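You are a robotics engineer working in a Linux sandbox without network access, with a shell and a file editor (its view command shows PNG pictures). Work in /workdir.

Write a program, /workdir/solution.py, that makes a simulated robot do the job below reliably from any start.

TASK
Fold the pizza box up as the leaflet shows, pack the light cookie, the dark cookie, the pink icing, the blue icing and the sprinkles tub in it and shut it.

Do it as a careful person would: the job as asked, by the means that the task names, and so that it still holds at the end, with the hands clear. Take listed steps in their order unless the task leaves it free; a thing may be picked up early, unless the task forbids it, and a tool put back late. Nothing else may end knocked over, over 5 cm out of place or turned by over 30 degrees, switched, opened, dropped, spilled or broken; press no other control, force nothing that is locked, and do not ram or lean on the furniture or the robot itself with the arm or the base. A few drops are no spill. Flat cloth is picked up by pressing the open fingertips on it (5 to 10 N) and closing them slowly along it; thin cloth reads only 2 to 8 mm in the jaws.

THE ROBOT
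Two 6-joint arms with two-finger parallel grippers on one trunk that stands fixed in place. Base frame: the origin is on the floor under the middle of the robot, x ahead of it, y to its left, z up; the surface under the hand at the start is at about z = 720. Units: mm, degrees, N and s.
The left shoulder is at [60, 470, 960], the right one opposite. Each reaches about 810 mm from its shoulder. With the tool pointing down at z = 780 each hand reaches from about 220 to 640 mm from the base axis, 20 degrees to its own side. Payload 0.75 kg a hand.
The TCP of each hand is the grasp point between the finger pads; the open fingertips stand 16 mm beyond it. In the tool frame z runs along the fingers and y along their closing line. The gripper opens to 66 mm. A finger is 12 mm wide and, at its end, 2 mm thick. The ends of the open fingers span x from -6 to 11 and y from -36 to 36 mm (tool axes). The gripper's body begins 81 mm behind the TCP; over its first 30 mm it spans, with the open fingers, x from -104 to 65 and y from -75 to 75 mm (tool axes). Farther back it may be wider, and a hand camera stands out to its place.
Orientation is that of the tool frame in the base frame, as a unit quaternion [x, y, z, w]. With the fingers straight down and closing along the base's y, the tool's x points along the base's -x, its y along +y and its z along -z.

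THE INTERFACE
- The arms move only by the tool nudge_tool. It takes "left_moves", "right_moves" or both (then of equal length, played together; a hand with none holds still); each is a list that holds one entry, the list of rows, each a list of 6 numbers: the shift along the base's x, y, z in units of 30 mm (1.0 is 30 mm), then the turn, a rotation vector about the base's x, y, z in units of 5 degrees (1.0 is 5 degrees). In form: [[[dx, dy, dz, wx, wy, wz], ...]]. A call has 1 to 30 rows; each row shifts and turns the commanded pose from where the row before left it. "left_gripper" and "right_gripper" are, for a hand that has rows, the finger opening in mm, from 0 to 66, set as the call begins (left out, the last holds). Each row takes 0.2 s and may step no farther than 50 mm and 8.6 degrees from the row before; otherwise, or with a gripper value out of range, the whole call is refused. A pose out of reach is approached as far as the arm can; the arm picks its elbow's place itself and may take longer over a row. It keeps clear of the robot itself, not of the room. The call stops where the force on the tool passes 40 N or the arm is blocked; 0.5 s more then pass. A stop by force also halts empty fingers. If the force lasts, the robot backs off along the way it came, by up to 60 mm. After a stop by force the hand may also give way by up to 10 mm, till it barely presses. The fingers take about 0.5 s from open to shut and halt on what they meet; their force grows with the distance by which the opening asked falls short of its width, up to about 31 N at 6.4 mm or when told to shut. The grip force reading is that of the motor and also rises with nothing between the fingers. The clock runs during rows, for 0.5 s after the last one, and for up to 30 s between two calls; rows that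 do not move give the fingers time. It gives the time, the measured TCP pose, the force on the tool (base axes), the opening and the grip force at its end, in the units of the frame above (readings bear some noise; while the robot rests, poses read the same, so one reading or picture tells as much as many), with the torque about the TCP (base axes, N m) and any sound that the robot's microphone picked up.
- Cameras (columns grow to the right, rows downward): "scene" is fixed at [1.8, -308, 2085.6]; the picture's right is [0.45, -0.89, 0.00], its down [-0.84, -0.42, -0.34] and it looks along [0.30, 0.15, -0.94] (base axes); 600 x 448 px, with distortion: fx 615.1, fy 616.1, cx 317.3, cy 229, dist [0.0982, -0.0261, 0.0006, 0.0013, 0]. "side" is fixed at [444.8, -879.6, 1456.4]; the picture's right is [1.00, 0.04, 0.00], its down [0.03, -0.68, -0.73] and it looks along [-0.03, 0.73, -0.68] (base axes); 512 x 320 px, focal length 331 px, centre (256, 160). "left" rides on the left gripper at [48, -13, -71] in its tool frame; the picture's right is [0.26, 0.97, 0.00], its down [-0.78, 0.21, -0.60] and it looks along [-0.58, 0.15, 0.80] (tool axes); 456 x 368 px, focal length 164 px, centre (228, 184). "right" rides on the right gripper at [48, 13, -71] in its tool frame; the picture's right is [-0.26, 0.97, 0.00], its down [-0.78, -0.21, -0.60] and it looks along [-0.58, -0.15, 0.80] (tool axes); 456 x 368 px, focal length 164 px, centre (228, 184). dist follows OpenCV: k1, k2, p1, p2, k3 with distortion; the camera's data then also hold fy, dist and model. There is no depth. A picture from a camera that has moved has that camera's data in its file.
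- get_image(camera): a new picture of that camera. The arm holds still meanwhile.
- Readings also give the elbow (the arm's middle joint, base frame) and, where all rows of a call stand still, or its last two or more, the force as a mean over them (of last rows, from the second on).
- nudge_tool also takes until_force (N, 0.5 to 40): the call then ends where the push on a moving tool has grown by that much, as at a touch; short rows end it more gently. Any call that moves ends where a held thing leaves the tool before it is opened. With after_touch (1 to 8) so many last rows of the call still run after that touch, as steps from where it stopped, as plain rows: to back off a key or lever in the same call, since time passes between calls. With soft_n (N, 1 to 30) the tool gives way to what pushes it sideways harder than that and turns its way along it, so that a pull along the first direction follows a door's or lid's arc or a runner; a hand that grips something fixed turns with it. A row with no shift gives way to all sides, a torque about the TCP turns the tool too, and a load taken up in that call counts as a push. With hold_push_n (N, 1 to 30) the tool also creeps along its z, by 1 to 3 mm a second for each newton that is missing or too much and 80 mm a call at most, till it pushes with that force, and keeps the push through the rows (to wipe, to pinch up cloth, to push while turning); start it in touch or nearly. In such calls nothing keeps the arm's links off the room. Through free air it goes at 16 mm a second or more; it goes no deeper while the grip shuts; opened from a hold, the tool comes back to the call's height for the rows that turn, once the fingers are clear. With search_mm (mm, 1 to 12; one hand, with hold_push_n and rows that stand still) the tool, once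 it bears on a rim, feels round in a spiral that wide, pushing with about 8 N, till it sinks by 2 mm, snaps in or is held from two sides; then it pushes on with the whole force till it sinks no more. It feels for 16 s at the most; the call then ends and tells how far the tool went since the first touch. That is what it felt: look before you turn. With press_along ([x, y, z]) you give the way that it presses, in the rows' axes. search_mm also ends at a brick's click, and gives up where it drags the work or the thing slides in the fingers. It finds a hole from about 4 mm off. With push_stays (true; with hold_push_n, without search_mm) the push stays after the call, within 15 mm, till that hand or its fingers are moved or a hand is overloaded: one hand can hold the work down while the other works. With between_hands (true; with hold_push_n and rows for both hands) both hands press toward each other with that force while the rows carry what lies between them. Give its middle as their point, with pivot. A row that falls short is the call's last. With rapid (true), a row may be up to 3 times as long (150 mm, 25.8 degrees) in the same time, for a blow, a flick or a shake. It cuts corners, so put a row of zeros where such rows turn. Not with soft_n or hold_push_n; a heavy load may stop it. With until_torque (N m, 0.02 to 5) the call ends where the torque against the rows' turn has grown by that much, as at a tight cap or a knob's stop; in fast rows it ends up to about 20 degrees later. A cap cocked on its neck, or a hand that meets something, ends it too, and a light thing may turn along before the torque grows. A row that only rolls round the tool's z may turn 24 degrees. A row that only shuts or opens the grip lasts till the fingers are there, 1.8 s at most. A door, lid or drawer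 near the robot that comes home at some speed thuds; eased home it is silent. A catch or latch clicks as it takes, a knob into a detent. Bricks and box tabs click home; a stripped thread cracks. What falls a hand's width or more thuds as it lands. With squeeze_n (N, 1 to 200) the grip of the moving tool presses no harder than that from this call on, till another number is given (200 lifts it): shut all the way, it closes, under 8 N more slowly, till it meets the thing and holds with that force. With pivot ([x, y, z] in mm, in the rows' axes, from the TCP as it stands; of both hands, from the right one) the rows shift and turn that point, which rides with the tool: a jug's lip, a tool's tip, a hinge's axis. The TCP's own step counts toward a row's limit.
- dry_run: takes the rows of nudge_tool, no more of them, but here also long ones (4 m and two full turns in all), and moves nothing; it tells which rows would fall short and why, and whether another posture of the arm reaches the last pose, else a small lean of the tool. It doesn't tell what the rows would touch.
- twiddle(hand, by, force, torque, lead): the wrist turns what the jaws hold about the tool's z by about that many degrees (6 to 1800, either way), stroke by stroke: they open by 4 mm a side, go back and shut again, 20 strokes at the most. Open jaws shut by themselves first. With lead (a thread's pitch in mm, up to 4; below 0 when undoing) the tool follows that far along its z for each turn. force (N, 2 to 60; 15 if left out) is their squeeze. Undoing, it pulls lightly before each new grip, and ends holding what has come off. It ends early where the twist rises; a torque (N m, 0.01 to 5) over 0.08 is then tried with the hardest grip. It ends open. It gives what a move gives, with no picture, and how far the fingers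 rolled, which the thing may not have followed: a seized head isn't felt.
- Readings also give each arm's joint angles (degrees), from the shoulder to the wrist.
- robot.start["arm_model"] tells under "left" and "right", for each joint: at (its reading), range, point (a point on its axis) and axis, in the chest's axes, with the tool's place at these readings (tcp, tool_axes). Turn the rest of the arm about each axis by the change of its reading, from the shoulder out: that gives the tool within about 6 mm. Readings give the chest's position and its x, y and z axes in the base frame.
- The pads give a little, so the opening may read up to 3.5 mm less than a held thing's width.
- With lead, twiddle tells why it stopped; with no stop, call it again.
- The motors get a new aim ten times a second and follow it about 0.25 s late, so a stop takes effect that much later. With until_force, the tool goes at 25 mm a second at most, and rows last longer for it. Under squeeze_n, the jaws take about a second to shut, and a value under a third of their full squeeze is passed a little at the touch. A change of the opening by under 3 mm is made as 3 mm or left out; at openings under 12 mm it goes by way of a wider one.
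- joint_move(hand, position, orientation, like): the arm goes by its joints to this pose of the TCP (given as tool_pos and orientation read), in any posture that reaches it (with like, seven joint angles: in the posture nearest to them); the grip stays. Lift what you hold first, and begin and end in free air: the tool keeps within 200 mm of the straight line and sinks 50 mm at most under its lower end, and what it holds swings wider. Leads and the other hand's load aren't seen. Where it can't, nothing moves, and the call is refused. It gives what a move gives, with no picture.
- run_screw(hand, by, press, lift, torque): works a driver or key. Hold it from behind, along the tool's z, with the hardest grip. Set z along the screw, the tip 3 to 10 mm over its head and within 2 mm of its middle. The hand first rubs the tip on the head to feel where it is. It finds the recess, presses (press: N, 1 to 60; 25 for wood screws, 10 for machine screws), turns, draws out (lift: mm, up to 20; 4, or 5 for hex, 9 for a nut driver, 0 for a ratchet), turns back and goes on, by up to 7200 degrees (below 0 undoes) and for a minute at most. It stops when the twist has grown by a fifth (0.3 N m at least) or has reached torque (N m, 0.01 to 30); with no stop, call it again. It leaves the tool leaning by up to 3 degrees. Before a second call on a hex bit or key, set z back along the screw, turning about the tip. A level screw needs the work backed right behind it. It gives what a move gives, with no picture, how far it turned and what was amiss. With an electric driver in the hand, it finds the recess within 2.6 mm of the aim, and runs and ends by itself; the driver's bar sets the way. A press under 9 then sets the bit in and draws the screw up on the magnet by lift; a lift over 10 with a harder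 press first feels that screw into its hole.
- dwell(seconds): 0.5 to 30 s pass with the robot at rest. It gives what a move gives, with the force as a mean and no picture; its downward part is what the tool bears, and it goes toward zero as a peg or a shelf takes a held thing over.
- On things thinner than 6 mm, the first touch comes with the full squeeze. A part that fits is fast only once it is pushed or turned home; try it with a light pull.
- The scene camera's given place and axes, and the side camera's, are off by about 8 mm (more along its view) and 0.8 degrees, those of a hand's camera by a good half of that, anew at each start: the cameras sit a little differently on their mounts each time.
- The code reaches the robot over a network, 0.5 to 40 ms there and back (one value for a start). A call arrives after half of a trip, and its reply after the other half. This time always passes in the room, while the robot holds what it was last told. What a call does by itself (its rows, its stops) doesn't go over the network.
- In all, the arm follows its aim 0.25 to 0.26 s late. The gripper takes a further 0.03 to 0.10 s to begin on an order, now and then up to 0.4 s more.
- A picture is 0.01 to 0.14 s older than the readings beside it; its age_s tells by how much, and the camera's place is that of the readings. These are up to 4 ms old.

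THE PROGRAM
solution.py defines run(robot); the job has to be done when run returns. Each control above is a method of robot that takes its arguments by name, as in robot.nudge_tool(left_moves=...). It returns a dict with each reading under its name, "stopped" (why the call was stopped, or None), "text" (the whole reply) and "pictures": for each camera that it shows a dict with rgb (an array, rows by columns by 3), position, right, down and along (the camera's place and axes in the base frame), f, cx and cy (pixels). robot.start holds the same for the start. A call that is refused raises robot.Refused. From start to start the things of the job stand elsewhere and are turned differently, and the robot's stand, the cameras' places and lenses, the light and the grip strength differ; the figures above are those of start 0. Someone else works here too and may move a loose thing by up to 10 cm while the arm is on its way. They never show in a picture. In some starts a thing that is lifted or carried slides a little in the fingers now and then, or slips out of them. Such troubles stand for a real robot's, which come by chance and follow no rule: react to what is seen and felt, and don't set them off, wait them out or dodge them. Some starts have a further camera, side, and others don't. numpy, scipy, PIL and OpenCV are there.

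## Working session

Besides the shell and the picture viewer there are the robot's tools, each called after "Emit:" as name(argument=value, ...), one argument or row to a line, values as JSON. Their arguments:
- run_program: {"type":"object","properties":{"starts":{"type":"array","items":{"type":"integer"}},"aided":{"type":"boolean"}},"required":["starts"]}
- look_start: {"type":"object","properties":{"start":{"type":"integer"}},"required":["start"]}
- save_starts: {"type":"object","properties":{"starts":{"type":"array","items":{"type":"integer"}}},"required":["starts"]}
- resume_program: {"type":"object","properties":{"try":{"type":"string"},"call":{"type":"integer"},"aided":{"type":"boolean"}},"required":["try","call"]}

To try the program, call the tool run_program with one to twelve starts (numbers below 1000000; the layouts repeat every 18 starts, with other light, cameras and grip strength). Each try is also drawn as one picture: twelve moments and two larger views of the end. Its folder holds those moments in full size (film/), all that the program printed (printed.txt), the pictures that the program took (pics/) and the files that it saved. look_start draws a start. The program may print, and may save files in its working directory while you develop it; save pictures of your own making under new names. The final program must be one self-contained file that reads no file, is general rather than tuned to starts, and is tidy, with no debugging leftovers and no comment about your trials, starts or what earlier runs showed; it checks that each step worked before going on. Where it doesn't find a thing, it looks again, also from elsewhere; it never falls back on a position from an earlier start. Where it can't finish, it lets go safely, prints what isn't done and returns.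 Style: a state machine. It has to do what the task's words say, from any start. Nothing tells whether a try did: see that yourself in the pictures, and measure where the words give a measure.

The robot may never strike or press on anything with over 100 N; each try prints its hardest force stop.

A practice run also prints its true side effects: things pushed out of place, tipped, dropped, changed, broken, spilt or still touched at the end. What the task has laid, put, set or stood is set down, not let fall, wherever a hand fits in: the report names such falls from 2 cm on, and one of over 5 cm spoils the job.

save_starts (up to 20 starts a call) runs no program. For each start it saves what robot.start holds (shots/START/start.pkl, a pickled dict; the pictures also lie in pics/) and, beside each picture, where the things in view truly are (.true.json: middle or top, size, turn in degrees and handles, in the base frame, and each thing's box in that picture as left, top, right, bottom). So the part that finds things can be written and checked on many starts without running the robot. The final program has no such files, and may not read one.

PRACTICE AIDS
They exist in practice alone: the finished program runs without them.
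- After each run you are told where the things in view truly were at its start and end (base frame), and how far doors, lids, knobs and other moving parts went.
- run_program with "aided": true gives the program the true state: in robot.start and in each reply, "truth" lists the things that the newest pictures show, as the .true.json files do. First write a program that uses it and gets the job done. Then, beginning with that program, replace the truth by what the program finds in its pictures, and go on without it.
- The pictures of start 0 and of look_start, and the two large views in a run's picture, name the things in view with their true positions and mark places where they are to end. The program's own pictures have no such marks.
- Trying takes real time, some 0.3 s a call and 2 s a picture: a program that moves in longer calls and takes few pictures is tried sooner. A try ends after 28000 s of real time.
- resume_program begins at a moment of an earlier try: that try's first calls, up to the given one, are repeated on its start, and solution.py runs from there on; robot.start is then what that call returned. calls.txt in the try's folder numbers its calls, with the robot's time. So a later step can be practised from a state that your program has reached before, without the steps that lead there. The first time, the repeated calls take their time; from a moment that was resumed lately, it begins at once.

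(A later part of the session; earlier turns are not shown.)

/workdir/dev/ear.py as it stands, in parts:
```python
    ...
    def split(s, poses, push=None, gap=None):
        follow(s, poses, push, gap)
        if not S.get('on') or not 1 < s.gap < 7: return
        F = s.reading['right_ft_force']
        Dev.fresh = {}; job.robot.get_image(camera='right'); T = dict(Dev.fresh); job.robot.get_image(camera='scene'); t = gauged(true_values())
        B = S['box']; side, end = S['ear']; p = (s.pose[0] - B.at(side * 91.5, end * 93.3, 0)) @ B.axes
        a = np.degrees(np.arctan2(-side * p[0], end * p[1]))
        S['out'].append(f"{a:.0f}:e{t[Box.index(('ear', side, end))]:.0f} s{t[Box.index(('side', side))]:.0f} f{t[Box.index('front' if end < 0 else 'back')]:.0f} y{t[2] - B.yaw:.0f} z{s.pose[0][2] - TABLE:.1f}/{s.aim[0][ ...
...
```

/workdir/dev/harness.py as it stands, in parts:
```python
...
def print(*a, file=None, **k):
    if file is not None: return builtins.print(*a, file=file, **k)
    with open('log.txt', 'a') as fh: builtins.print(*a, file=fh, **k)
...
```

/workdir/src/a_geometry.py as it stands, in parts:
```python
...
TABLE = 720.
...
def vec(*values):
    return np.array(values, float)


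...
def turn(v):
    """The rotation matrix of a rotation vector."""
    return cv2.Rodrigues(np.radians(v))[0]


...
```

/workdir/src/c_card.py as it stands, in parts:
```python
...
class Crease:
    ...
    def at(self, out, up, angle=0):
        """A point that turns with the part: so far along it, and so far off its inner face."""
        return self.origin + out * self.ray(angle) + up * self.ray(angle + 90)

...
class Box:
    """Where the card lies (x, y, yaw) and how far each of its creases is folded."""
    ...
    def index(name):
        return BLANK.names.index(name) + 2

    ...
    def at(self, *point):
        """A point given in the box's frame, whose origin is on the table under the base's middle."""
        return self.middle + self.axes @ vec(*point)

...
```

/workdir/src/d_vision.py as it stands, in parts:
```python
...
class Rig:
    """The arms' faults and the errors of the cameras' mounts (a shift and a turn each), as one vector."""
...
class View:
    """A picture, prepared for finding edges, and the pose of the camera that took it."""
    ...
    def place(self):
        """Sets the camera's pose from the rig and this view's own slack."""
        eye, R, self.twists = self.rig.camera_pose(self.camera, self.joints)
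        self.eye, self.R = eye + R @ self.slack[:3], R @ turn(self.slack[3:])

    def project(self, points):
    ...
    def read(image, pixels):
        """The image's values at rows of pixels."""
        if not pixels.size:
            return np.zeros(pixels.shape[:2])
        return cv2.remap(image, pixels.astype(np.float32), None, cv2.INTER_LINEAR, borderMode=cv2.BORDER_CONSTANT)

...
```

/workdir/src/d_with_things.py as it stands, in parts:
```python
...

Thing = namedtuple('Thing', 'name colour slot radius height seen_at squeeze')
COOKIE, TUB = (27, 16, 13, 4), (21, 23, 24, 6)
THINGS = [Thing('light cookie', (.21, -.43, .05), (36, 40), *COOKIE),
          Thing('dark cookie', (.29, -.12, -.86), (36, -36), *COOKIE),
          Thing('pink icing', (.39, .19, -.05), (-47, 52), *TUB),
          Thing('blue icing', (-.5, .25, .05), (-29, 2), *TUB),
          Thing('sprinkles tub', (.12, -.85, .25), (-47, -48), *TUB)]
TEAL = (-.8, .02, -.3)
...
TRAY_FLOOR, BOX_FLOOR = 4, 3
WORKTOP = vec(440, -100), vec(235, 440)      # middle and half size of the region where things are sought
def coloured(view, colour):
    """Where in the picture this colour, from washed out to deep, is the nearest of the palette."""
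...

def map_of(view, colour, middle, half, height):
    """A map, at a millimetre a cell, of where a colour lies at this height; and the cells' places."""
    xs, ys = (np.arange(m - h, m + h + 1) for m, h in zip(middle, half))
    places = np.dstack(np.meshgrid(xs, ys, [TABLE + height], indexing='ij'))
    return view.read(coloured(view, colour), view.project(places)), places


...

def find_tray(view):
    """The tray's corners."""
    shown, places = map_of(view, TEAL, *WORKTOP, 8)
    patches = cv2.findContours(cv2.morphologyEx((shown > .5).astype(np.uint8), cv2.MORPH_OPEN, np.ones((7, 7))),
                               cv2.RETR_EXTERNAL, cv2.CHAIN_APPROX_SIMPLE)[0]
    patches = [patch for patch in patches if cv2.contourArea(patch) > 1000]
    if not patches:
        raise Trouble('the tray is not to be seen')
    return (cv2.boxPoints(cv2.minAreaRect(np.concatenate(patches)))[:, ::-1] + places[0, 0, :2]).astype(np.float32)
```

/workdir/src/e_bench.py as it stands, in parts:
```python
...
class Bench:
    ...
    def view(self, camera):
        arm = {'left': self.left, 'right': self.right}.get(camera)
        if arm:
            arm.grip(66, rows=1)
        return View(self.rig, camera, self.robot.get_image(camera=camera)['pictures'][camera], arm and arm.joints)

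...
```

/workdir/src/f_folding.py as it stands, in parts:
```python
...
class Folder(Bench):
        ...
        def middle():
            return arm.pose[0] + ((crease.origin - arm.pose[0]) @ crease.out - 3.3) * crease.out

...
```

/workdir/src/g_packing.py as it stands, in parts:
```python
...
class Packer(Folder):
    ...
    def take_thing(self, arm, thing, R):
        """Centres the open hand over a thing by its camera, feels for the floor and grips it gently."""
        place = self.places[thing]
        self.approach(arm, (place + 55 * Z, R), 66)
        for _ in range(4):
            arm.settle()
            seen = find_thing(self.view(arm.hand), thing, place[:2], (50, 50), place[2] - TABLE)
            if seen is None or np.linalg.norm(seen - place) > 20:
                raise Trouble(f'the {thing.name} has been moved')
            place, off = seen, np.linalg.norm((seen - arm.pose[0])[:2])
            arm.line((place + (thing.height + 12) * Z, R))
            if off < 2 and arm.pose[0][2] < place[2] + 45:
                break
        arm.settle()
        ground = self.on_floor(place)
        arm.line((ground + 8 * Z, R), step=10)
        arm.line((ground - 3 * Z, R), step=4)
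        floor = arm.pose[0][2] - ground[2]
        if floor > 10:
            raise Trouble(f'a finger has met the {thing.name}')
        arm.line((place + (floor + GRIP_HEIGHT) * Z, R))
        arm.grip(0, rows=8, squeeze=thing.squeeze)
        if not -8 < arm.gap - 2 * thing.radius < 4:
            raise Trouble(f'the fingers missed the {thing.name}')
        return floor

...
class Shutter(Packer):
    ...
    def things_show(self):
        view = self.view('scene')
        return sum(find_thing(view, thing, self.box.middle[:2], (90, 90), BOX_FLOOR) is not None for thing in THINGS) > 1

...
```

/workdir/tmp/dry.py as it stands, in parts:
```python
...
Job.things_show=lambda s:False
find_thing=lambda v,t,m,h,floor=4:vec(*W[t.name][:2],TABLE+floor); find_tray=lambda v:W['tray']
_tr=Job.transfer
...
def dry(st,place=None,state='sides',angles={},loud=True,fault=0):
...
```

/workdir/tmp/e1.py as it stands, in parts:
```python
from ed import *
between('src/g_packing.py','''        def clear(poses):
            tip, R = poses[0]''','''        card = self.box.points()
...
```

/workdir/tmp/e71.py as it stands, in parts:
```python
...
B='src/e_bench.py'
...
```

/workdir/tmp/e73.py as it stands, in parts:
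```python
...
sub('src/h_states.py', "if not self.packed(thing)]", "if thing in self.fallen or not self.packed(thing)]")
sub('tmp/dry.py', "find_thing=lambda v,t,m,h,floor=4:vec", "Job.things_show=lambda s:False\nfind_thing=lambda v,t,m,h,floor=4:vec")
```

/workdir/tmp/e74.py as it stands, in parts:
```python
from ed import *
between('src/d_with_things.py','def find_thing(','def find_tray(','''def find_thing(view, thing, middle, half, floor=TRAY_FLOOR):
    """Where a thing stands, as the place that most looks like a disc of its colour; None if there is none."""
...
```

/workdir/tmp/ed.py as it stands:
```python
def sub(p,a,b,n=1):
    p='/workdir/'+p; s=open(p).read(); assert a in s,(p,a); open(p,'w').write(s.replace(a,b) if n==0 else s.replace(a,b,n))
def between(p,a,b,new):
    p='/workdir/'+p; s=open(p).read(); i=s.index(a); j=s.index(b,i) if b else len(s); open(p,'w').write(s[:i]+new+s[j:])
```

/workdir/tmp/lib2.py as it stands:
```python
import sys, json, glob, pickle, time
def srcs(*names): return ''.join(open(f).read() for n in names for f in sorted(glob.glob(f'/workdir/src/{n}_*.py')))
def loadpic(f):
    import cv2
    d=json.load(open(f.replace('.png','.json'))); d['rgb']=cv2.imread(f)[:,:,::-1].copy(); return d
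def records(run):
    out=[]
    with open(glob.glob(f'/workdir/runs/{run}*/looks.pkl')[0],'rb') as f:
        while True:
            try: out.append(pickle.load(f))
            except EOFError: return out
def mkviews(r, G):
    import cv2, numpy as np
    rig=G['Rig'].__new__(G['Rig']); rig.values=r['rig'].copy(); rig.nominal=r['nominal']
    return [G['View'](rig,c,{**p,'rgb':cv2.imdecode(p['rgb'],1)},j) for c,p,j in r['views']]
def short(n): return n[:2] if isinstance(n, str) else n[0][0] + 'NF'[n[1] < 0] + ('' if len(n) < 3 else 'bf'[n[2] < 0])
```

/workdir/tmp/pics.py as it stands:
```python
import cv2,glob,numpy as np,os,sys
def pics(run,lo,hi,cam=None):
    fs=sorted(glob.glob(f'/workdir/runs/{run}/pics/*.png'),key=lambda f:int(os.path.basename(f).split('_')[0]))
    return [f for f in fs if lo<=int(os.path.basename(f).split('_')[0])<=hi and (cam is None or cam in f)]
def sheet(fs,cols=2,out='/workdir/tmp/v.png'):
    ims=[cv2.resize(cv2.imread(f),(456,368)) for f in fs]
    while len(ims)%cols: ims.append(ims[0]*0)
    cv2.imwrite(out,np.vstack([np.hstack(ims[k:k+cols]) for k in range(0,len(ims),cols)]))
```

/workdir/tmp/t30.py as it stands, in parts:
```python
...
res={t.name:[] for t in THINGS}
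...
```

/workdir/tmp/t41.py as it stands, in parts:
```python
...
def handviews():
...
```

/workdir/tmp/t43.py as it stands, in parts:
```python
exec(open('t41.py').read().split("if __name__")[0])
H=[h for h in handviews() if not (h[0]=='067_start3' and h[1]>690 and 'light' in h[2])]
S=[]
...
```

```bash
cd /workdir/tmp && cat t41.py; grep -vE '^[0-9]+s#[0-9]+ [lr] \[' ../runs/087_start17/log.txt | grep -A40 "transfer left pink" | head -44 | cut -c1-130
```

```text
from lib2 import *
from pics import *
exec(srcs(*'abcd'))
np.set_printoptions(suppress=True,precision=2,linewidth=200)
def scored(view, thing, middle, half, floor=TRAY_FLOOR):
    shown, places = map_of(view, thing.colour, middle, np.add(half, 40), floor + thing.seen_at)
    distance = np.hypot(*np.mgrid[-40:41, -40:41]) - (thing.radius - 2)
    disc, ring = np.clip(.5 - distance / 6, 0, 1), (distance > 5) & (distance < 12)
    score = cv2.filter2D(shown, -1, disc / disc.sum() - ring / ring.sum())[40:-40, 40:-40]
    P=places[40:-40, 40:-40]; best = P.reshape(-1, 3)[score.argmax()]
    far=np.linalg.norm(P-best,axis=2)>45
    return best[:2], score.max(), score[far].max() if far.any() else 0
def handviews():
    out=[]
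    for D in sorted(glob.glob('/workdir/runs/067*')+glob.glob('/workdir/runs/077*')):
        run=D.split('/')[-1]; R=records(run+'/../'+run) if 0 else None
        R=[]
        with open(D+'/looks.pkl','rb') as f:
            while True:
                try: R.append(pickle.load(f))
                except EOFError: break
        mine,true=R[0]['got'][:3],R[0]['raw'][:3]
        calls=[l.split() for l in open(D+'/calls.txt')]; gi=[int(c[0]) for c in calls if c[-1]=='get_image']
        fs=[f for f in pics(run,1,9999)]
        if len(fs)!=len(gi): print(run,len(fs),len(gi)); continue
        at=dict(zip(gi,fs)); L=open(D+'/log.txt').read().split('\n')
        for l in L:
            if ' transfer ' not in l: continue
            c=int(l.split('#')[1].split()[0]); hand=l.split()[2]; th=[t for t in THINGS if t.name in l][0]
            r=[r for r in R if r['kind']=='things' and r['calls']<=c][-1]
            if th.name not in r['things']: continue
            p=np.array(r['things'][th.name]['centre']); p[:2]=mine[:2]+turn((mine[2]-true[2])*Z)[:2,:2]@(p[:2]-true[:2])
            rig=Rig.__new__(Rig); rig.values=r['rig'].copy(); rig.nominal=r['nominal']
            ks=[k for k in gi if k>c][1:5]
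            for k in ks:
                if hand not in at[k]: break
                pic=loadpic(at[k]); Rc=np.c_[pic['right'],pic['down'],pic['along']]; e,Rn=rig.nominal[hand]
                tool=Rotation.from_matrix(Rc@Rn.T).as_matrix(); q=joints_for(hand,(np.array(pic['position'])-tool@e,tool),FAULTLESS)
                out.append((run,k,th.name,p,rig,hand,pic,q))
    return out
if __name__=='__main__':
    H=handviews(); print(len(H))
    for WASH in (1,.7,.6,.5):
        res={}
        for run,k,name,p,rig,hand,pic,q in H:
            th=[t for t in THINGS if t.name==name][0]
            b,s,_=scored(View(rig,hand,pic,q),th,p[:2].round(),(30,30),round(p[2]-th.height/2-TABLE))
            res.setdefault(name,[]).append((s,np.linalg.norm(b-p[:2]),run[1:],k))
        print('WASH',WASH)
        for n,v in res.items():
            v.sort(); e=np.array([x[1] for x in v]); print('  ',n,len(v),'scores',np.array([x[0] for x in v[:4]]),v[0][2:],'med',round(v[len(v)//2][0],2),'err med/90/max',np.percentile(e,(50,90,100)))
1272s#768 transfer left pink icing [ 408.7 -117.7  723. ]
   took tilt 35 gap 65.9 off [-86.9  -2.6] z 59.0
packing: the pink icing has been moved
   moved [1 0 0] err [-0.2 -0.2 -0.3] in=91(+5) ba=20(+1) li=-2(-2) fl=68(+1) eNb=82(+8)
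   things li[36 36]e[-1  0  0] da[ 37 -31]e[-1  0  0] pie[0 1 0] ble[0 0 0] spe[1 2 0]
1294s#788 transfer left pink icing [ 409.5 -118.1  723. ]
   took tilt 35 gap 41.0 off [-1.   8.3] z 14.0
   moved [0 1 0] err [-0.6 -0.6 -0.2] in=91(+5) eNb=82(+8)
   things li[36 36]e[-1  0  0] da[ 36 -31]e[-1  0  0] pi[-47  56]e[-1  0  0] ble[0 1 0] spe[0 0 0]
1341s#825 transfer left blue icing [386.4 -70.  723. ]
   took tilt 26 gap 65.9 off [-20.6  -0.4] z 60.0
packing: the blue icing has been moved
   moved [1 0 0] err [-0.3  0.4 -0.2] in=91(+4) ba=20(+2) li=-2(-2) fl=68(-0) eNb=82(+7)
   things li[36 36]e[-1  0  0] da[ 37 -30]e[-1  0  0] pi[-47  57]e[-1  0  0] ble[0 0 0] spe[0 1 0]
1361s#845 transfer left blue icing [386.6 -69.4 723. ]
   took tilt 26 gap 65.9 off [-12.9   5.6] z 38.1
packing: the blue icing has been moved
   moved [0 0 0] err [-0.6  0.8 -0.1] in=91(+4) ba=20(+1) li=-2(-1) fl=68(-1) eNb=82(+7)
   things li[36 37]e[-1  0  0] da[ 36 -30]e[-1  0  0] pi[-47  57]e[-1  0  0] ble[0 1 0] spe[0 1 0]
1393s#877 transfer left blue icing [386.3 -69.  723. ]
   took tilt 26 gap 65.9 off [-8.6  1.7] z 41.2
packing: the blue icing has been moved
   moved [ 1 -1  0] err [-0.2  0.7 -0.3] ri=88(-4) ba=20(+1) li=-2(-1) fl=68(-1) eNb=82(+7)
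   things li[36 37]e[-1  0  0] da[ 37 -30]e[-1  0  0] pi[-47  57]e[-1  0  0] ble[0 1 0] spe[0 0 0]
1421s#903 transfer left blue icing [386.8 -69.1 723. ]
   took tilt 26 gap 65.9 off [-20.5   1.1] z 60.5
packing: the blue icing has been moved
   moved [ 0 -1  0] err [-0.4  1.1 -0.2] ba=20(+1) li=-2(-2) fl=68(-1) eNb=82(+7)
   things li[36 37]e[-1  0  0] da[ 37 -29]e[-1  0  0] pi[-47  57]e[-1  0  0] ble[0 1 0] spe[0 1 0]
1446s#923 transfer left blue icing [386.6 -68.8 723. ]
   took tilt 26 gap 65.9 off [-21.7  -1.8] z 62.8
packing: the blue icing has been moved
   moved [ 0 -1  0] err [-0.4  1.2 -0.2] ba=20(+0) li=-2(-1) fl=68(-1) eNb=82(+7)
   things li[36 37]e[-1  0  0] da[ 37 -29]e[-1  0  0] pi[-47  57]e[-1  0  0] ble[0 1 0] spe[0 1 0]
1470s#943 transfer left blue icing [386.5 -68.6 723. ]
   took tilt 26 gap 65.9 off [-19.5   0.2] z 59.8
packing: the blue icing has been moved
   moved [ 0 -1  0] err [-0.   1.1 -0.3] ba=20(+1) li=-2(-1) fl=68(-1) eNb=82(+7)
   things li[37 37]e[-1  0  0] da[ 37 -29]e[-1  0  0] pi[-47  57]e[-1  0  0] ble[0 0 0] spe[0 0 0]
1494s#963 transfer left blue icing [387.  -68.8 723. ]
   took tilt 26 gap 41.0 off [1.8 6.2] z 14.1
   moved [ 0 -1  0] err [-0.4  0.7 -0.3] eNb=82(+7)
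   things li[36 37]e[-1  0  0] da[ 37 -29]e[-1  0  0] pi[-48  57]e[0 0 0] bl[-32   9]e[-1 -1  0] spe[-1  0  0]
1545s#1008 transfer left sprinkles tub [399.6 -17.2 723. ]
```

```bash
cd /workdir/tmp && python3 -c "
from pics import *
D='087_start17'
calls=[l.split() for l in open(f'/workdir/runs/{D}/calls.txt')]; gi=[int(c[0]) for c in calls if c[-1]=='get_image']
fs=pics(D,1,99999); print(len(gi),len(fs)); at=dict(zip(gi,fs))
ks=[k for k in gi if 826<k<880 and 'left' in at[k]]; print(ks)
sheet([at[k] for k in ks[:6]],3)"
```

```text
295 295
[833, 853, 859, 865]
```

View /workdir/tmp/v.png

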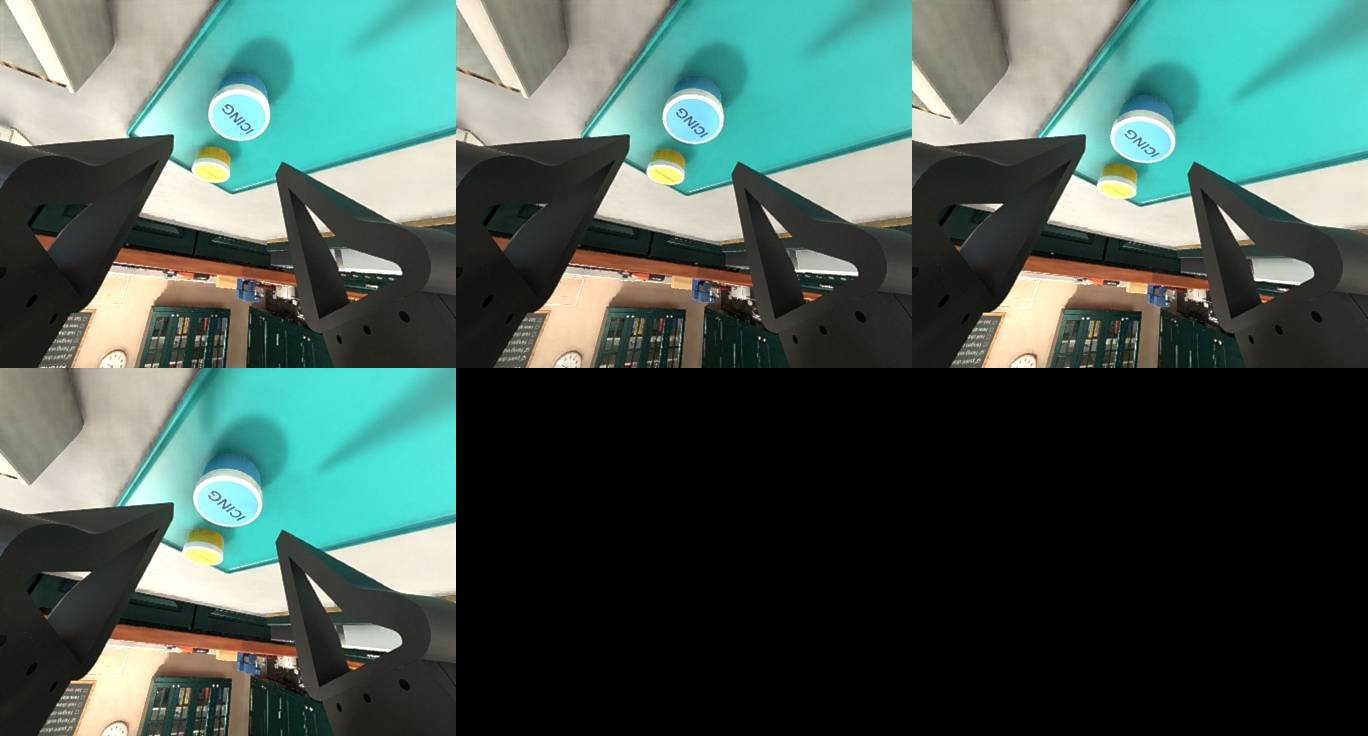

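```bash
cd /workdir/tmp && cat > t52.py <<'EOF'
exec(open('t41.py').read().split("def handviews")[0])
D='087_start17'
calls=[l.split() for l in open(f'/workdir/runs/{D}/calls.txt')]; gi=[int(c[0]) for c in calls if c[-1]=='get_image']
at=dict(zip(gi,pics(D,1,99999)))
class V: pass
ims=[]
for k in (833,865):
    v=V(); v.rgb=loadpic(at[k])['rgb']; m=coloured(v,THINGS[3].colour)
    r,g,b=np.moveaxis(np.log(v.rgb+12.),2,0); seen=np.dstack([r-g,b-g,g]); grey=(np.hypot(r-g,b-g)<.25)&(g>np.median(g)); w=np.median(seen[grey],0)
    print(k,'white',w)
    for p in ((240,100),(245,125),(300,120),(180,110),(160,125),(225,80),(270,70),(200,140)): print(p,v.rgb[p[1],p[0]],seen[p[1],p[0]]-w,m[p[1],p[0]])
    o=v.rgb[:,:,::-1].copy(); o[m>0]=(0,0,255); ims.append(o[:220])
r=[r for r in records(D) if r['kind']=='lid' or r['kind']=='look'][-1]
v=mkviews(r,globals())[0]
for th in THINGS[:1]+THINGS[2:3]:
    o=v.rgb[:,:,::-1].copy(); o[coloured(v,th.colour)>0]=(0,0,255); ims.append(o[150:370,80:536])
cv2.imwrite('v.png',np.vstack([np.hstack(ims[:2]),np.hstack(ims[2:])]))
EOF
python3 t52.py
```

```text
833 white [ 0.02 -0.07  5.48]
(240, 100) [155 253 255] [-0.49  0.08  0.1 ] 0.0
(245, 125) [158 250 255] [-0.46  0.09  0.09] 0.0
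(300, 120) [ 66 212 201] [-1.08  0.02 -0.07] 0.0
(180, 110) [145 220 209] [-0.41  0.02 -0.03] 0.0
(160, 125) [192 255 251] [-0.29  0.06  0.11] 1.0
(225, 80) [ 32 106 123] [-1.01  0.21 -0.71] 0.0
(270, 70) [ 49 152 146] [-1.01  0.04 -0.38] 0.0
(200, 140) [106 207 194] [-0.64  0.01 -0.09] 0.0
865 white [ 0.02 -0.07  5.5 ]
(240, 100) [ 56 132 163] [-0.77  0.27 -0.53] 1.0
(245, 125) [149 250 255] [-0.51  0.09  0.07] 0.0
(300, 120) [ 67 211 200] [-1.06  0.02 -0.09] 0.0
(180, 110) [145 212 201] [-0.38  0.02 -0.09] 0.0
(160, 125) [188 253 240] [-0.3   0.02  0.08] 0.0
(225, 80) [25 99 96] [-1.12  0.05 -0.79] 0.0
(270, 70) [ 51 160 151] [-1.03  0.02 -0.35] 0.0
(200, 140) [182 247 247] [-0.31  0.07  0.06] 1.0Traceback (most recent call last):
  File "/workdir/tmp/t52.py", line 17, in <module>
    cv2.imwrite('v.png',np.vstack([np.hstack(ims[:2]),np.hstack(ims[2:])]))
                        ~~~~~~~~~^^^^^^^^^^^^^^^^^^^^^^^^^^^^^^^^^^^^^^^^^
    return _nx.concatenate(arrs, 0, dtype=dtype, casting=casting)
           ~~~~~~~~~~~~~~~^^^^^^^^^^^^^^^^^^^^^^^^^^^^^^^^^^^^^^^
ValueError: all the input array dimensions except for the concatenation axis must match exactly, but along dimension 1, the array at index 0 has size 912 and the array at index 1 has size 752
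```

View /workdir/tmp/v.png

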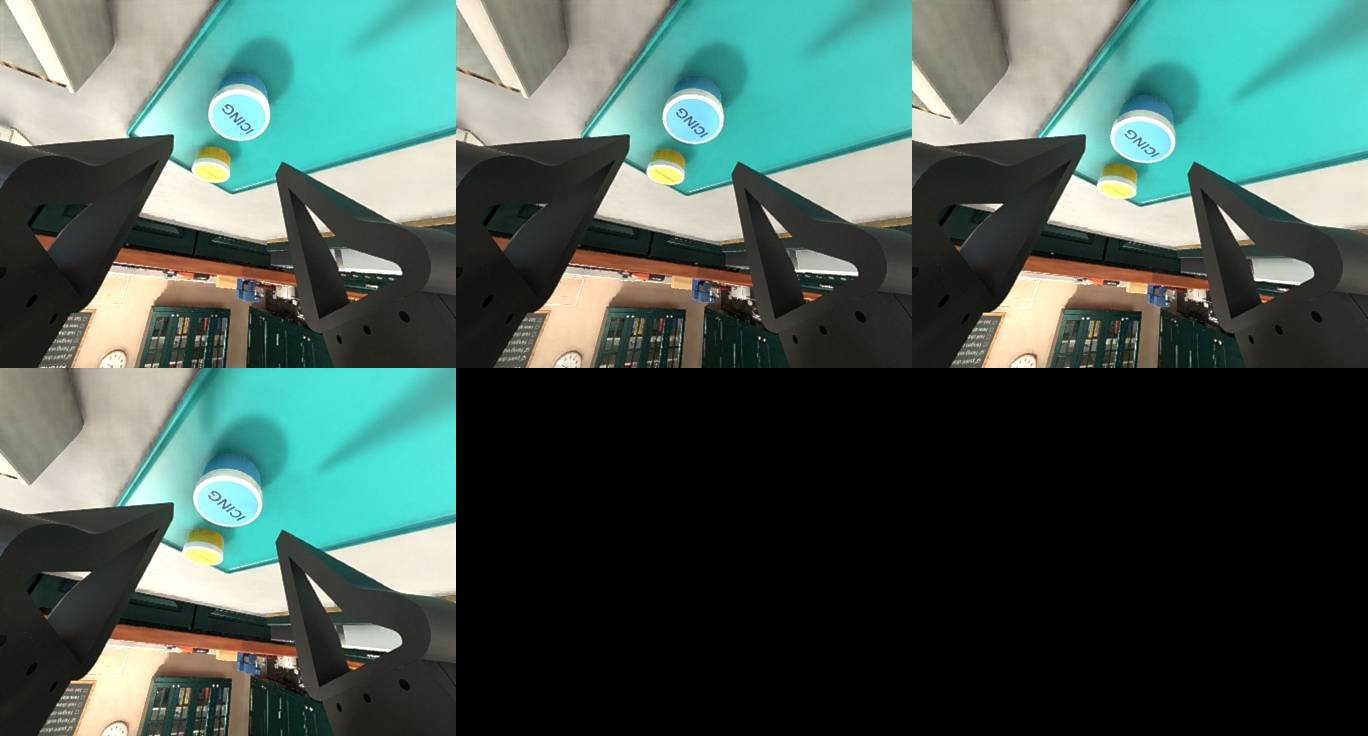

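```bash
cd /workdir/tmp && sed -n '/^class View/,/^def /p' ../src/d_vision.py | head -80; cat > t53.py <<'EOF'
src=open('t41.py').read().split("if __name__")[0].replace("glob.glob('/workdir/runs/077*')","glob.glob('/workdir/runs/077*')+glob.glob('/workdir/runs/087*')").replace("pics(run,1,9999)","pics(run,1,99999)")
exec(src)
H=[h for h in handviews() if not (h[0]=='067_start3' and h[1]>690 and 'light' in h[2])]
H=[(run,k,name,p,rig.values,rig.nominal,hand,pic,q) for run,k,name,p,rig,hand,pic,q in H]
pickle.dump(H,open('handviews.pkl','wb')); print(len(H))
EOF
python3 t53.py; ls -la handviews.pkl
```

```text
class View:
    """A picture, prepared for finding edges, and the pose of the camera that took it."""

    def __init__(self, rig, camera, picture, joints=None):
        self.rig, self.camera, self.joints, self.slack = rig, camera, joints, np.zeros(6)
        self.rgb = np.ascontiguousarray(picture['rgb'])
        self.focal = vec(picture['f'], picture.get('fy', picture['f']))
        self.centre = vec(picture['cx'], picture['cy']) - .5
        self.distortion = vec(*picture.get('dist', (0,) * 5))
        brightest = self.rgb.max(2)
        dark = (brightest < .36 * np.percentile(brightest, 92)).astype(np.uint8)
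        robot = cv2.dilate(cv2.erode(dark, np.ones((7, 7))), np.ones((15, 15)))
        self.clear = (1 - robot).astype(np.float32)
        self.clear[:3] = self.clear[-3:] = self.clear[:, :3] = self.clear[:, -3:] = 0
        self.level = np.log(cv2.GaussianBlur(self.rgb[..., 1:].mean(2, dtype=np.float32), (0, 0), .7) + 20)
        self.faint = .025 + 2.5 * np.median(abs(self.level[2:] - self.level[:-2])[robot[1:-1] == 0])
        self.place()

    def place(self):
        """Sets the camera's pose from the rig and this view's own slack."""
        eye, R, self.twists = self.rig.camera_pose(self.camera, self.joints)
        self.eye, self.R = eye + R @ self.slack[:3], R @ turn(self.slack[3:])

    def project(self, points):
        local = (points - self.eye) @ self.R
        x, y = np.moveaxis(np.clip(local[..., :2] / np.maximum(local[..., 2:], 1), -1.6, 1.6), -1, 0)
        k1, k2, p1, p2, k3 = self.distortion
        r2 = x * x + y * y
        gain = 1 + r2 * (k1 + r2 * (k2 + r2 * k3))
        bent = (x * gain + 2 * p1 * x * y + p2 * (r2 + 2 * x * x), y * gain + p1 * (r2 + 2 * y * y) + 2 * p2 * x * y)
        return np.stack(bent, -1) * self.focal + self.centre

    @staticmethod
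    def read(image, pixels):
        """The image's values at rows of pixels."""
        if not pixels.size:
            return np.zeros(pixels.shape[:2])
        return cv2.remap(image, pixels.astype(np.float32), None, cv2.INTER_LINEAR, borderMode=cv2.BORDER_CONSTANT)

    def strength(self, response):
        """From 0 for no edge to 1 for a plain one."""
        response = np.maximum(response, 0) ** 2
        return response / (response + self.faint ** 2)

    def edge_maps(self, spread):
        """For each of eight directions, where an edge across it is within so many pixels."""
        down, right = np.gradient(2 * self.level)
        disc = cv2.getStructuringElement(cv2.MORPH_ELLIPSE, (2 * spread + 1,) * 2)
        maps = []
        for c, s in zip(*cos_sin(np.arange(8) * 22.5)):
            across = abs(c * right + s * down) - abs(c * down - s * right)
            near = cv2.dilate((self.strength(across) * self.clear).astype(np.float32), disc)
            maps.append((cv2.GaussianBlur(near, (0, 0), spread / 2) - cv2.GaussianBlur(near, (0, 0), 4 * spread)) * self.clear)
        return np.array(maps)


class Edges:
    """The card's edges that a view would show: cut edges, as steps or dark strips, and outer folds."""

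    def __init__(self, box, view, chosen=slice(None), masked=True):
        part, fold = BLANK.part[chosen], BLANK.fold[chosen]
        R = box.R[part]
        point = box.points()[chosen]
        along, face = np.einsum('nij,nj->ni', R, BLANK.along[chosen]), R[:, :, 2]
        other = box.R[np.take(BLANK.parent, part), :, 2]
        sight = unit(view.eye - point)
        out = np.cross(along, face)
        facing = (sight * face).sum(1)
        strip = ~fold & ((sight * out).sum(1) > 0)
        convex = (np.minimum(facing, (sight * other).sum(1)) < -.05) & (box.values[part + 2] > 40)
        seen_face = face * np.sign(facing)[:, None]
        point += HALF_THICKNESS * np.where(fold[:, None], -unit(face + other + 1e-6), seen_face * ~strip[:, None])
        pixel, *nudged = view.project(point + np.r_[[0 * along], [along, out, seen_face]])
        tangent, outward, upward = nudged - pixel
        normal = unit(tangent[:, ::-1] * (1, -1) + 1e-9)
        normal *= np.where((normal * outward).sum(1) < 0, -1, 1)[:, None]
        width = 2 * HALF_THICKNESS * abs((normal * upward).sum(1)) * strip
        weight = np.minimum(np.linalg.norm(tangent, axis=1) / .4, 1) * np.where(fold, .5 * convex, 1)
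        keep = (weight > 0) & ((point - view.eye) @ view.R[:, 2] > 30)
        keep &= ~box.hides(point, view.eye) & ~box.slots_behind(point, view.eye)
365
-rw-r--r-- 1 agent agent 184109408 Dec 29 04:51 handviews.pkl
```

```bash
cd /workdir/tmp && cat > t54.py <<'EOF'
from lib2 import *
from pics import *
exec(srcs(*'abcd'))
np.set_printoptions(suppress=True,precision=2,linewidth=200)
def scores(view, thing, middle, half, floor=TRAY_FLOOR):
    shown, places = map_of(view, thing.colour, middle, np.add(half, 40), floor + thing.seen_at)
    dx,dy=np.mgrid[-40:41, -40:41]
    distance = np.hypot(dx,dy) - (thing.radius - 2)
    disc, ring = np.clip(.5 - distance / 6, 0, 1), (distance > 5) & (distance < 12)
    score = cv2.filter2D(shown, -1, disc / disc.sum() - ring / ring.sum())[40:-40, 40:-40]
    level=cv2.GaussianBlur(view.read(np.log(view.rgb + np.float32(30)), view.project(places)),(0,0),1)
    gx,gy=np.gradient(level,axis=(0,1))
    t=((gx+1j*gy)**2).sum(2); t/=abs(t)+SOFT**2
    rim=np.exp(-((distance-OFF)/WID)**2+2j*np.arctan2(dy,dx)); rim/=abs(rim).sum()
    s2=(cv2.filter2D(t.real,-1,rim.real)+cv2.filter2D(t.imag,-1,rim.imag))[40:-40, 40:-40]
    return places[40:-40, 40:-40,:2], score, s2
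def load():
    H=pickle.load(open('handviews.pkl','rb')); out=[]
    for run,k,name,p,vals,nom,hand,pic,q in H:
        rig=Rig.__new__(Rig); rig.values=vals; rig.nominal=nom
        out.append((run[1:],k,[t for t in THINGS if t.name==name][0],p,View(rig,hand,pic,q)))
    return out
def peak(P,s):
    b=P.reshape(-1,2)[s.argmax()]; far=np.linalg.norm(P-b,axis=2)>12
    return b,s.max(),s[far].max()
if __name__=='__main__':
  H=load()
  for SOFT,OFF,WID in ((.03,1,2.5),(.05,1,2.5),(.03,0,2)):
    print(SOFT,OFF,WID); res={}
    for run,k,th,p,v in H:
        P,a,b=scores(v,th,p[:2].round(),(30,30),round(p[2]-th.height/2-TABLE))
        row=[]
        for s in (a,b,a+b):
            q,m,f=peak(P,s); row+=[m,np.linalg.norm(q-p[:2]),m-f]
        res.setdefault(th.name,[]).append((row,run,k))
    for n,v in res.items():
        A=np.array([r[0] for r in v])
        for j,lab in enumerate(('col','edge','sum')):
            i=A[:,3*j].argmin(); w=A[:,3*j+1].argmax()
            print('  ',n[:5],lab,len(v),'score min/5/50',np.percentile(A[:,3*j],(0,5,50)),v[i][1:],'err',np.percentile(A[:,3*j+1],(50,90,100)),v[w][1:],'lead',np.percentile(A[:,3*j+2],(0,5)))
EOF
python3 t54.py
```

```text
0.03 1 2.5
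   light col 68 score min/5/50 [0.9  0.94 0.96] ('67_start6', 631) err [2.   4.05 6.18] ('67_start9', 667) lead [0.27 0.36]
   light edge 68 score min/5/50 [0.52 0.58 0.65] ('87_start35', 713) err [2.43 4.12 6.78] ('67_start9', 667) lead [0.14 0.17]
   light sum 68 score min/5/50 [1.45 1.5  1.6 ] ('87_start35', 713) err [1.98 3.82 6.52] ('67_start9', 667) lead [0.42 0.48]
   dark  col 61 score min/5/50 [0.   0.94 0.96] ('87_start28', 679) err [ 1.91  3.74 30.55] ('87_start28', 679) lead [0.   0.41]
   dark  edge 61 score min/5/50 [0.31 0.72 0.77] ('87_start28', 679) err [ 1.45  3.39 32.95] ('87_start28', 679) lead [0.06 0.26]
   dark  sum 61 score min/5/50 [0.31 1.66 1.73] ('87_start28', 679) err [ 1.89  3.35 32.95] ('87_start28', 679) lead [0.07 0.63]
   pink  col 58 score min/5/50 [0.   0.74 0.82] ('87_start17', 776) err [ 2.79  5.18 18.31] ('87_start17', 776) lead [0.   0.15]
   pink  edge 58 score min/5/50 [0.22 0.82 0.89] ('87_start17', 776) err [ 2.25  3.89 37.62] ('87_start17', 776) lead [0.06 0.46]
   pink  sum 58 score min/5/50 [0.22 1.54 1.7 ] ('87_start17', 776) err [ 2.04  3.9  37.62] ('87_start17', 776) lead [0.07 0.72]
   blue  col 83 score min/5/50 [0.23 0.28 0.81] ('87_start17', 931) err [ 3.37  6.1  15.11] ('87_start17', 865) lead [0.02 0.04]
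   blue  edge 83 score min/5/50 [0.86 0.88 0.91] ('87_start24', 764) err [2.57 4.29 6.07] ('77_start5', 777) lead [0.53 0.55]
   blue  sum 83 score min/5/50 [1.03 1.07 1.7 ] ('87_start17', 891) err [2.72 4.29 5.11] ('77_start5', 766) lead [0.51 0.54]
   sprin col 95 score min/5/50 [0.54 0.73 0.81] ('77_start17', 1038) err [3.35 6.49 9.83] ('87_start25', 768) lead [0.09 0.12]
   sprin edge 95 score min/5/50 [0.86 0.88 0.93] ('67_start9', 863) err [3.42 6.04 7.31] ('67_start7', 788) lead [0.51 0.53]
   sprin sum 95 score min/5/50 [1.4  1.56 1.73] ('77_start17', 1038) err [3.4  5.51 7.82] ('87_start25', 756) lead [0.7  0.75]
0.05 1 2.5
   light col 68 score min/5/50 [0.9  0.94 0.96] ('67_start6', 631) err [2.   4.05 6.18] ('67_start9', 667) lead [0.27 0.36]
   light edge 68 score min/5/50 [0.43 0.48 0.59] ('87_start35', 713) err [2.4  3.97 6.78] ('67_start9', 667) lead [0.12 0.17]
   light sum 68 score min/5/50 [1.36 1.42 1.54] ('87_start35', 713) err [1.98 3.74 6.18] ('67_start9', 661) lead [0.41 0.47]
   dark  col 61 score min/5/50 [0.   0.94 0.96] ('87_start28', 679) err [ 1.91  3.74 30.55] ('87_start28', 679) lead [0.   0.41]
   dark  edge 61 score min/5/50 [0.29 0.65 0.7 ] ('87_start28', 679) err [ 1.7   3.35 33.82] ('87_start28', 679) lead [0.07 0.26]
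   dark  sum 61 score min/5/50 [0.29 1.58 1.66] ('87_start28', 679) err [ 1.89  3.35 33.82] ('87_start28', 679) lead [0.09 0.61]
   pink  col 58 score min/5/50 [0.   0.74 0.82] ('87_start17', 776) err [ 2.79  5.18 18.31] ('87_start17', 776) lead [0.   0.15]
   pink  edge 58 score min/5/50 [0.2  0.71 0.82] ('87_start17', 776) err [ 2.27  3.89 37.62] ('87_start17', 776) lead [0.05 0.44]
   pink  sum 58 score min/5/50 [0.2  1.43 1.63] ('87_start17', 776) err [ 2.15  3.83 37.62] ('87_start17', 776) lead [0.06 0.69]
   blue  col 83 score min/5/50 [0.23 0.28 0.81] ('87_start17', 931) err [ 3.37  6.1  15.11] ('87_start17', 865) lead [0.02 0.04]
   blue  edge 83 score min/5/50 [0.77 0.79 0.85] ('87_start17', 891) err [2.59 4.53 5.68] ('87_start25', 716) lead [0.52 0.54]
   blue  sum 83 score min/5/50 [0.93 0.98 1.64] ('87_start17', 891) err [2.61 4.23 5.4 ] ('87_start30', 785) lead [0.42 0.53]
   sprin col 95 score min/5/50 [0.54 0.73 0.81] ('77_start17', 1038) err [3.35 6.49 9.83] ('87_start25', 768) lead [0.09 0.12]
   sprin edge 95 score min/5/50 [0.8  0.83 0.89] ('77_start17', 1038) err [3.42 5.63 7.82] ('87_start25', 768) lead [0.51 0.54]
   sprin sum 95 score min/5/50 [1.31 1.5  1.68] ('77_start17', 1038) err [3.37 5.51 7.82] ('87_start25', 756) lead [0.68 0.76]
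0.03 0 2
   light col 68 score min/5/50 [0.9  0.94 0.96] ('67_start6', 631) err [2.   4.05 6.18] ('67_start9', 667) lead [0.27 0.36]
   light edge 68 score min/5/50 [0.53 0.59 0.66] ('87_start35', 713) err [2.41 4.17 8.19] ('67_start9', 667) lead [0.11 0.14]
   light sum 68 score min/5/50 [1.44 1.5  1.6 ] ('87_start35', 713) err [2.27 3.27 6.98] ('67_start9', 667) lead [0.41 0.45]
   dark  col 61 score min/5/50 [0.   0.94 0.96] ('87_start28', 679) err [ 1.91  3.74 30.55] ('87_start28', 679) lead [0.   0.41]
   dark  edge 61 score min/5/50 [0.32 0.68 0.77] ('87_start28', 679) err [ 1.98  3.35 35.18] ('87_start28', 679) lead [0.05 0.22]
   dark  sum 61 score min/5/50 [0.32 1.65 1.72] ('87_start28', 679) err [ 1.96  2.9  35.18] ('87_start28', 679) lead [0.05 0.6 ]
   pink  col 58 score min/5/50 [0.   0.74 0.82] ('87_start17', 776) err [ 2.79  5.18 18.31] ('87_start17', 776) lead [0.   0.15]
   pink  edge 58 score min/5/50 [0.22 0.79 0.89] ('87_start17', 776) err [ 1.9   3.8  38.25] ('87_start17', 776) lead [0.06 0.38]
   pink  sum 58 score min/5/50 [0.22 1.54 1.7 ] ('87_start17', 776) err [ 2.04  3.8  38.25] ('87_start17', 776) lead [0.06 0.69]
   blue  col 83 score min/5/50 [0.23 0.28 0.81] ('87_start17', 931) err [ 3.37  6.1  15.11] ('87_start17', 865) lead [0.02 0.04]
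   blue  edge 83 score min/5/50 [0.85 0.87 0.92] ('87_start30', 785) err [2.38 3.86 5.11] ('77_start5', 772) lead [0.47 0.52]
   blue  sum 83 score min/5/50 [1.03 1.07 1.7 ] ('87_start17', 833) err [2.47 3.9  5.4 ] ('87_start30', 785) lead [0.45 0.51]
   sprin col 95 score min/5/50 [0.54 0.73 0.81] ('77_start17', 1038) err [3.35 6.49 9.83] ('87_start25', 768) lead [0.09 0.12]
   sprin edge 95 score min/5/50 [0.9  0.92 0.96] ('77_start17', 1038) err [3.06 5.06 7.31] ('67_start7', 788) lead [0.48 0.52]
   sprin sum 95 score min/5/50 [1.39 1.63 1.74] ('77_start17', 1038) err [3.13 4.81 7.82] ('87_start25', 768) lead [0.63 0.77]
```

```bash
cd /workdir/tmp && cat > t55.py <<'EOF'
exec(open('t54.py').read().split("if __name__")[0])
SOFT,OFF,WID=.03,.5,2.2
S=[]
for D in sorted(glob.glob('/workdir/shots/*')):
    st=pickle.load(open(D+'/start.pkl','rb')); T={t['name']:t for t in json.load(open(f'{D}/pics/000_scene.true.json'))['things']}
    S.append((D.split('/')[-1],View(Rig(st),'scene',st['pictures']['scene']),T))
A=[];SH=[]
for D in sorted(glob.glob('/workdir/runs/077*')+glob.glob('/workdir/runs/087*')+glob.glob('/workdir/runs/08[45]*')):
    R=[]
    with open(D+'/looks.pkl','rb') as f:
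        while True:
            try: R.append(pickle.load(f))
            except EOFError: break
    if R[0]['kind']!='survey': continue
    mine,true=R[0]['got'][:3],R[0]['raw'][:3]
    th_=[r for r in R if r['kind']=='things']
    for r in th_[1::2][:4]+th_[-1:]:
        T={}
        for th in THINGS:
            if th.name in r['things']:
                p=np.array(r['things'][th.name]['centre']); p[:2]=mine[:2]+turn((mine[2]-true[2])*Z)[:2,:2]@(p[:2]-true[:2]); T[th.name]={'centre':p}
        A.append((D.split('/')[-1][1:]+'#'+str(r['calls']),mkviews(r,globals())[0],T))
    r=[r for r in R if r['kind']=='look'][-1]
    if Box(r['got'])['lid']>80: SH.append((D.split('/')[-1],mkviews(r,globals())[0],Box(r['got'])))
for lab,SS in (('start',S[::2]),('work',A)):
  for th in THINGS:
    v=[]
    for n,view,T in SS:
        if th.name not in T: continue
        P,a,b=scores(view,th,*WORKTOP); s=a+b; q=P.reshape(-1,2)[s.argmax()]; far=np.linalg.norm(P-q,axis=2)>45
        v.append((s.max(),np.linalg.norm(q-T[th.name]['centre'][:2]),s[far].max(),n,b.ravel()[s.argmax()]))
    v.sort(); e=np.array([x[1] for x in v]); f=sorted(v,key=lambda x:-x[2])
    print('  ',lab,th.name[:5],len(v),'scores',np.array([x[0] for x in v[:4]]),v[0][3],'edge min',round(min(x[4] for x in v),2),'err',np.percentile(e,(50,90,100)),'false',np.array([x[2] for x in f[:3]]),f[0][3])
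print('shut',np.max([[ (lambda P,a,b:(a.max(),(a+b).max()))(*scores(v,th,B.middle[:2],(90,90),3)) for th in THINGS] for n,v,B in SH],0).T,len(SH))
EOF
python3 t55.py
```

```text
   start light 39 scores [1.05 1.17 1.39 1.68] 5016 edge min 0.47 err [ 16.    25.36 170.95] false [1.26 1.19 1.19] 5012
   start dark  39 scores [1.4  1.58 1.68 1.69] 5022 edge min 0.63 err [16.28 25.27 35.74] false [1.04 0.96 0.85] 5058
   start pink  39 scores [0.95 1.44 1.67 1.68] 5014 edge min 0.63 err [17.   25.56 84.86] false [0.96 0.96 0.96] 5032
   start blue  39 scores [0.87 1.09 1.2  1.22] 4 edge min 0.45 err [ 17.    24.66 101.  ] false [0.96 0.96 0.96] 5032
   start sprin 39 scores [0.88 0.92 1.37 1.43] 5040 edge min 0.37 err [17.69 26.4  78.29] false [0.91 0.91 0.91] 5000
   work light 99 scores [1.46 1.47 1.5  1.5 ] 87_start26#790 edge min 0.49 err [1.68 2.52 3.72] false [1.24 1.23 1.23] 77_start14#726
   work dark  99 scores [1.62 1.62 1.63 1.64] 87_start32#804 edge min 0.64 err [1.25 2.13 2.98] false [0.88 0.88 0.87] 77_start5#650
   work pink  99 scores [1.66 1.67 1.68 1.7 ] 87_start26#759 edge min 0.75 err [1.33 2.16 3.5 ] false [0.96 0.96 0.96] 87_start30#805
   work blue  99 scores [1.72 1.73 1.73 1.74] 77_start16#689 edge min 0.78 err [1.26 2.23 2.93] false [0.96 0.96 0.96] 87_start30#805
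   work sprin 99 scores [1.65 1.66 1.66 1.67] 87_start25#742 edge min 0.88 err [1.43 2.98 3.81] false [0.92 0.91 0.9 ] 77_start13#765
shut [[0.09 0.08 0.67 0.57 0.05]
 [0.43 0.4  0.96 0.8  0.46]] 19
```

```bash
cd /workdir/tmp && cat > e2.py <<'EOF'
from ed import *
p='src/d_with_things.py'
between(p,'def map_of(','def find_tray','''def cells(middle, half, height):
    """The places of a map's cells, a millimetre apart, at this height."""
    xs, ys = (np.arange(m - h, m + h + 1) for m, h in zip(middle, half))
    return np.dstack(np.meshgrid(xs, ys, [TABLE + height], indexing='ij'))


def find_thing(view, thing, middle, half, floor=TRAY_FLOOR, demand=BY_COLOUR):
    """Where a thing stands, as the place that most looks like a disc of its size and colour; None if there is none."""
    places = cells(middle, np.add(half, 40), floor + thing.seen_at)
    pixels, (x, y) = view.project(places), np.mgrid[-40:41, -40:41]
    beyond = np.hypot(x, y) - (thing.radius - 2)
    disc, ring = np.clip(.5 - beyond / 6, 0, 1), (beyond > 5) & (beyond < 12)
    tint = cv2.filter2D(view.read(coloured(view, thing.colour), pixels), -1, disc / disc.sum() - ring / ring.sum())
    along_x, along_y = np.gradient(cv2.GaussianBlur(view.read(np.log(view.rgb + 30.), pixels), (0, 0), 1), axis=(0, 1))
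    edges = ((along_x + 1j * along_y) ** 2).sum(2)
    edges /= abs(edges) + .001
    rim = np.exp(2j * np.arctan2(y, x) - (beyond - .5) ** 2 / 5)
    outline = sum(cv2.filter2D(part(edges), -1, part(rim)) for part in (np.real, np.imag)) / abs(rim).sum()
    weight, least = demand
    score = (tint + weight * outline)[40:-40, 40:-40]
    best = places[40:-40, 40:-40].reshape(-1, 3)[score.argmax()]
    return vec(*best[:2], TABLE + floor) if score.max() > least else None


''')
sub(p,'''    shown, places = map_of(view, TEAL, *WORKTOP, 8)
''','''    places = cells(*WORKTOP, 8)
    shown = view.read(coloured(view, TEAL), view.project(places))
''')
sub(p,'''sought
''','''sought
BY_COLOUR, BY_EITHER, BY_BOTH = (.25, .5), (1, .7), (1, 1.25)   # the outline's weight beside the colour, the least score
''')
p='src/g_packing.py'
sub(p,"place[:2], (50, 50), place[2] - TABLE)","place[:2], (23, 23), place[2] - TABLE, BY_EITHER)")
sub(p,"return sum(find_thing(view, thing, self.box.middle[:2], (90, 90), BOX_FLOOR) is not None for thing in THINGS) > 1",
 "return any(find_thing(view, thing, self.box.middle[:2], (70, 70), BOX_FLOOR, BY_BOTH) is not None for thing in THINGS)")
sub(p,"if not -8 < arm.gap - 2 * thing.radius < 4:","if not thing.narrowest < arm.gap < 2 * thing.radius + 6:")
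p='src/d_with_things.py'
sub(p,"'name colour slot radius height seen_at squeeze'","'name colour slot radius height narrowest seen_at squeeze'")
sub(p,"(27, 16, 13, 4), (21, 23, 24, 6)","(27, 16, 46, 13, 4), (21, 23, 18, 24, 6)")
sub('tmp/dry.py',"find_thing=lambda v,t,m,h,floor=4:","find_thing=lambda v,t,m,h,floor=4,d=0:")
EOF
python3 e2.py; grep -n map_of ../src/*.py; cat > t56.py <<'EOF'
src=open('t55.py').read(); exec(src[:src.index("for lab,SS")])
H=load(); E=[]
for run,k,th,p,v in H:
    q=find_thing(v,th,p[:2].round(),(23,23),round(p[2]-th.height/2-TABLE),BY_EITHER)
    if q is None: print('none',run,k,th.name)
    else: E.append(np.linalg.norm(q[:2]-p[:2]))
print('hand',np.percentile(E,(50,90,100))); E=[]; t0=time.time()
for n,view,T in A:
    for th in THINGS:
        if th.name in T:
            q=find_thing(view,th,*WORKTOP)
            if q is None: print('none',n,th.name)
            else: E.append(np.linalg.norm(q[:2]-T[th.name]['centre'][:2]))
print('scene',np.percentile(E,(50,90,100)),(time.time()-t0)/len(E))
print('shut',sum(find_thing(v,th,B.middle[:2],(70,70),3,BY_BOTH) is not None for th in THINGS for n,v,B in SH))
EOF
python3 t56.py
```

```text
none 87_start17 776 pink icing
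none 87_start28 679 dark cookie
hand [2.39 4.29 7.82]
scene [1.31 2.55 4.51] 0.2859549050379281
shut 0
```

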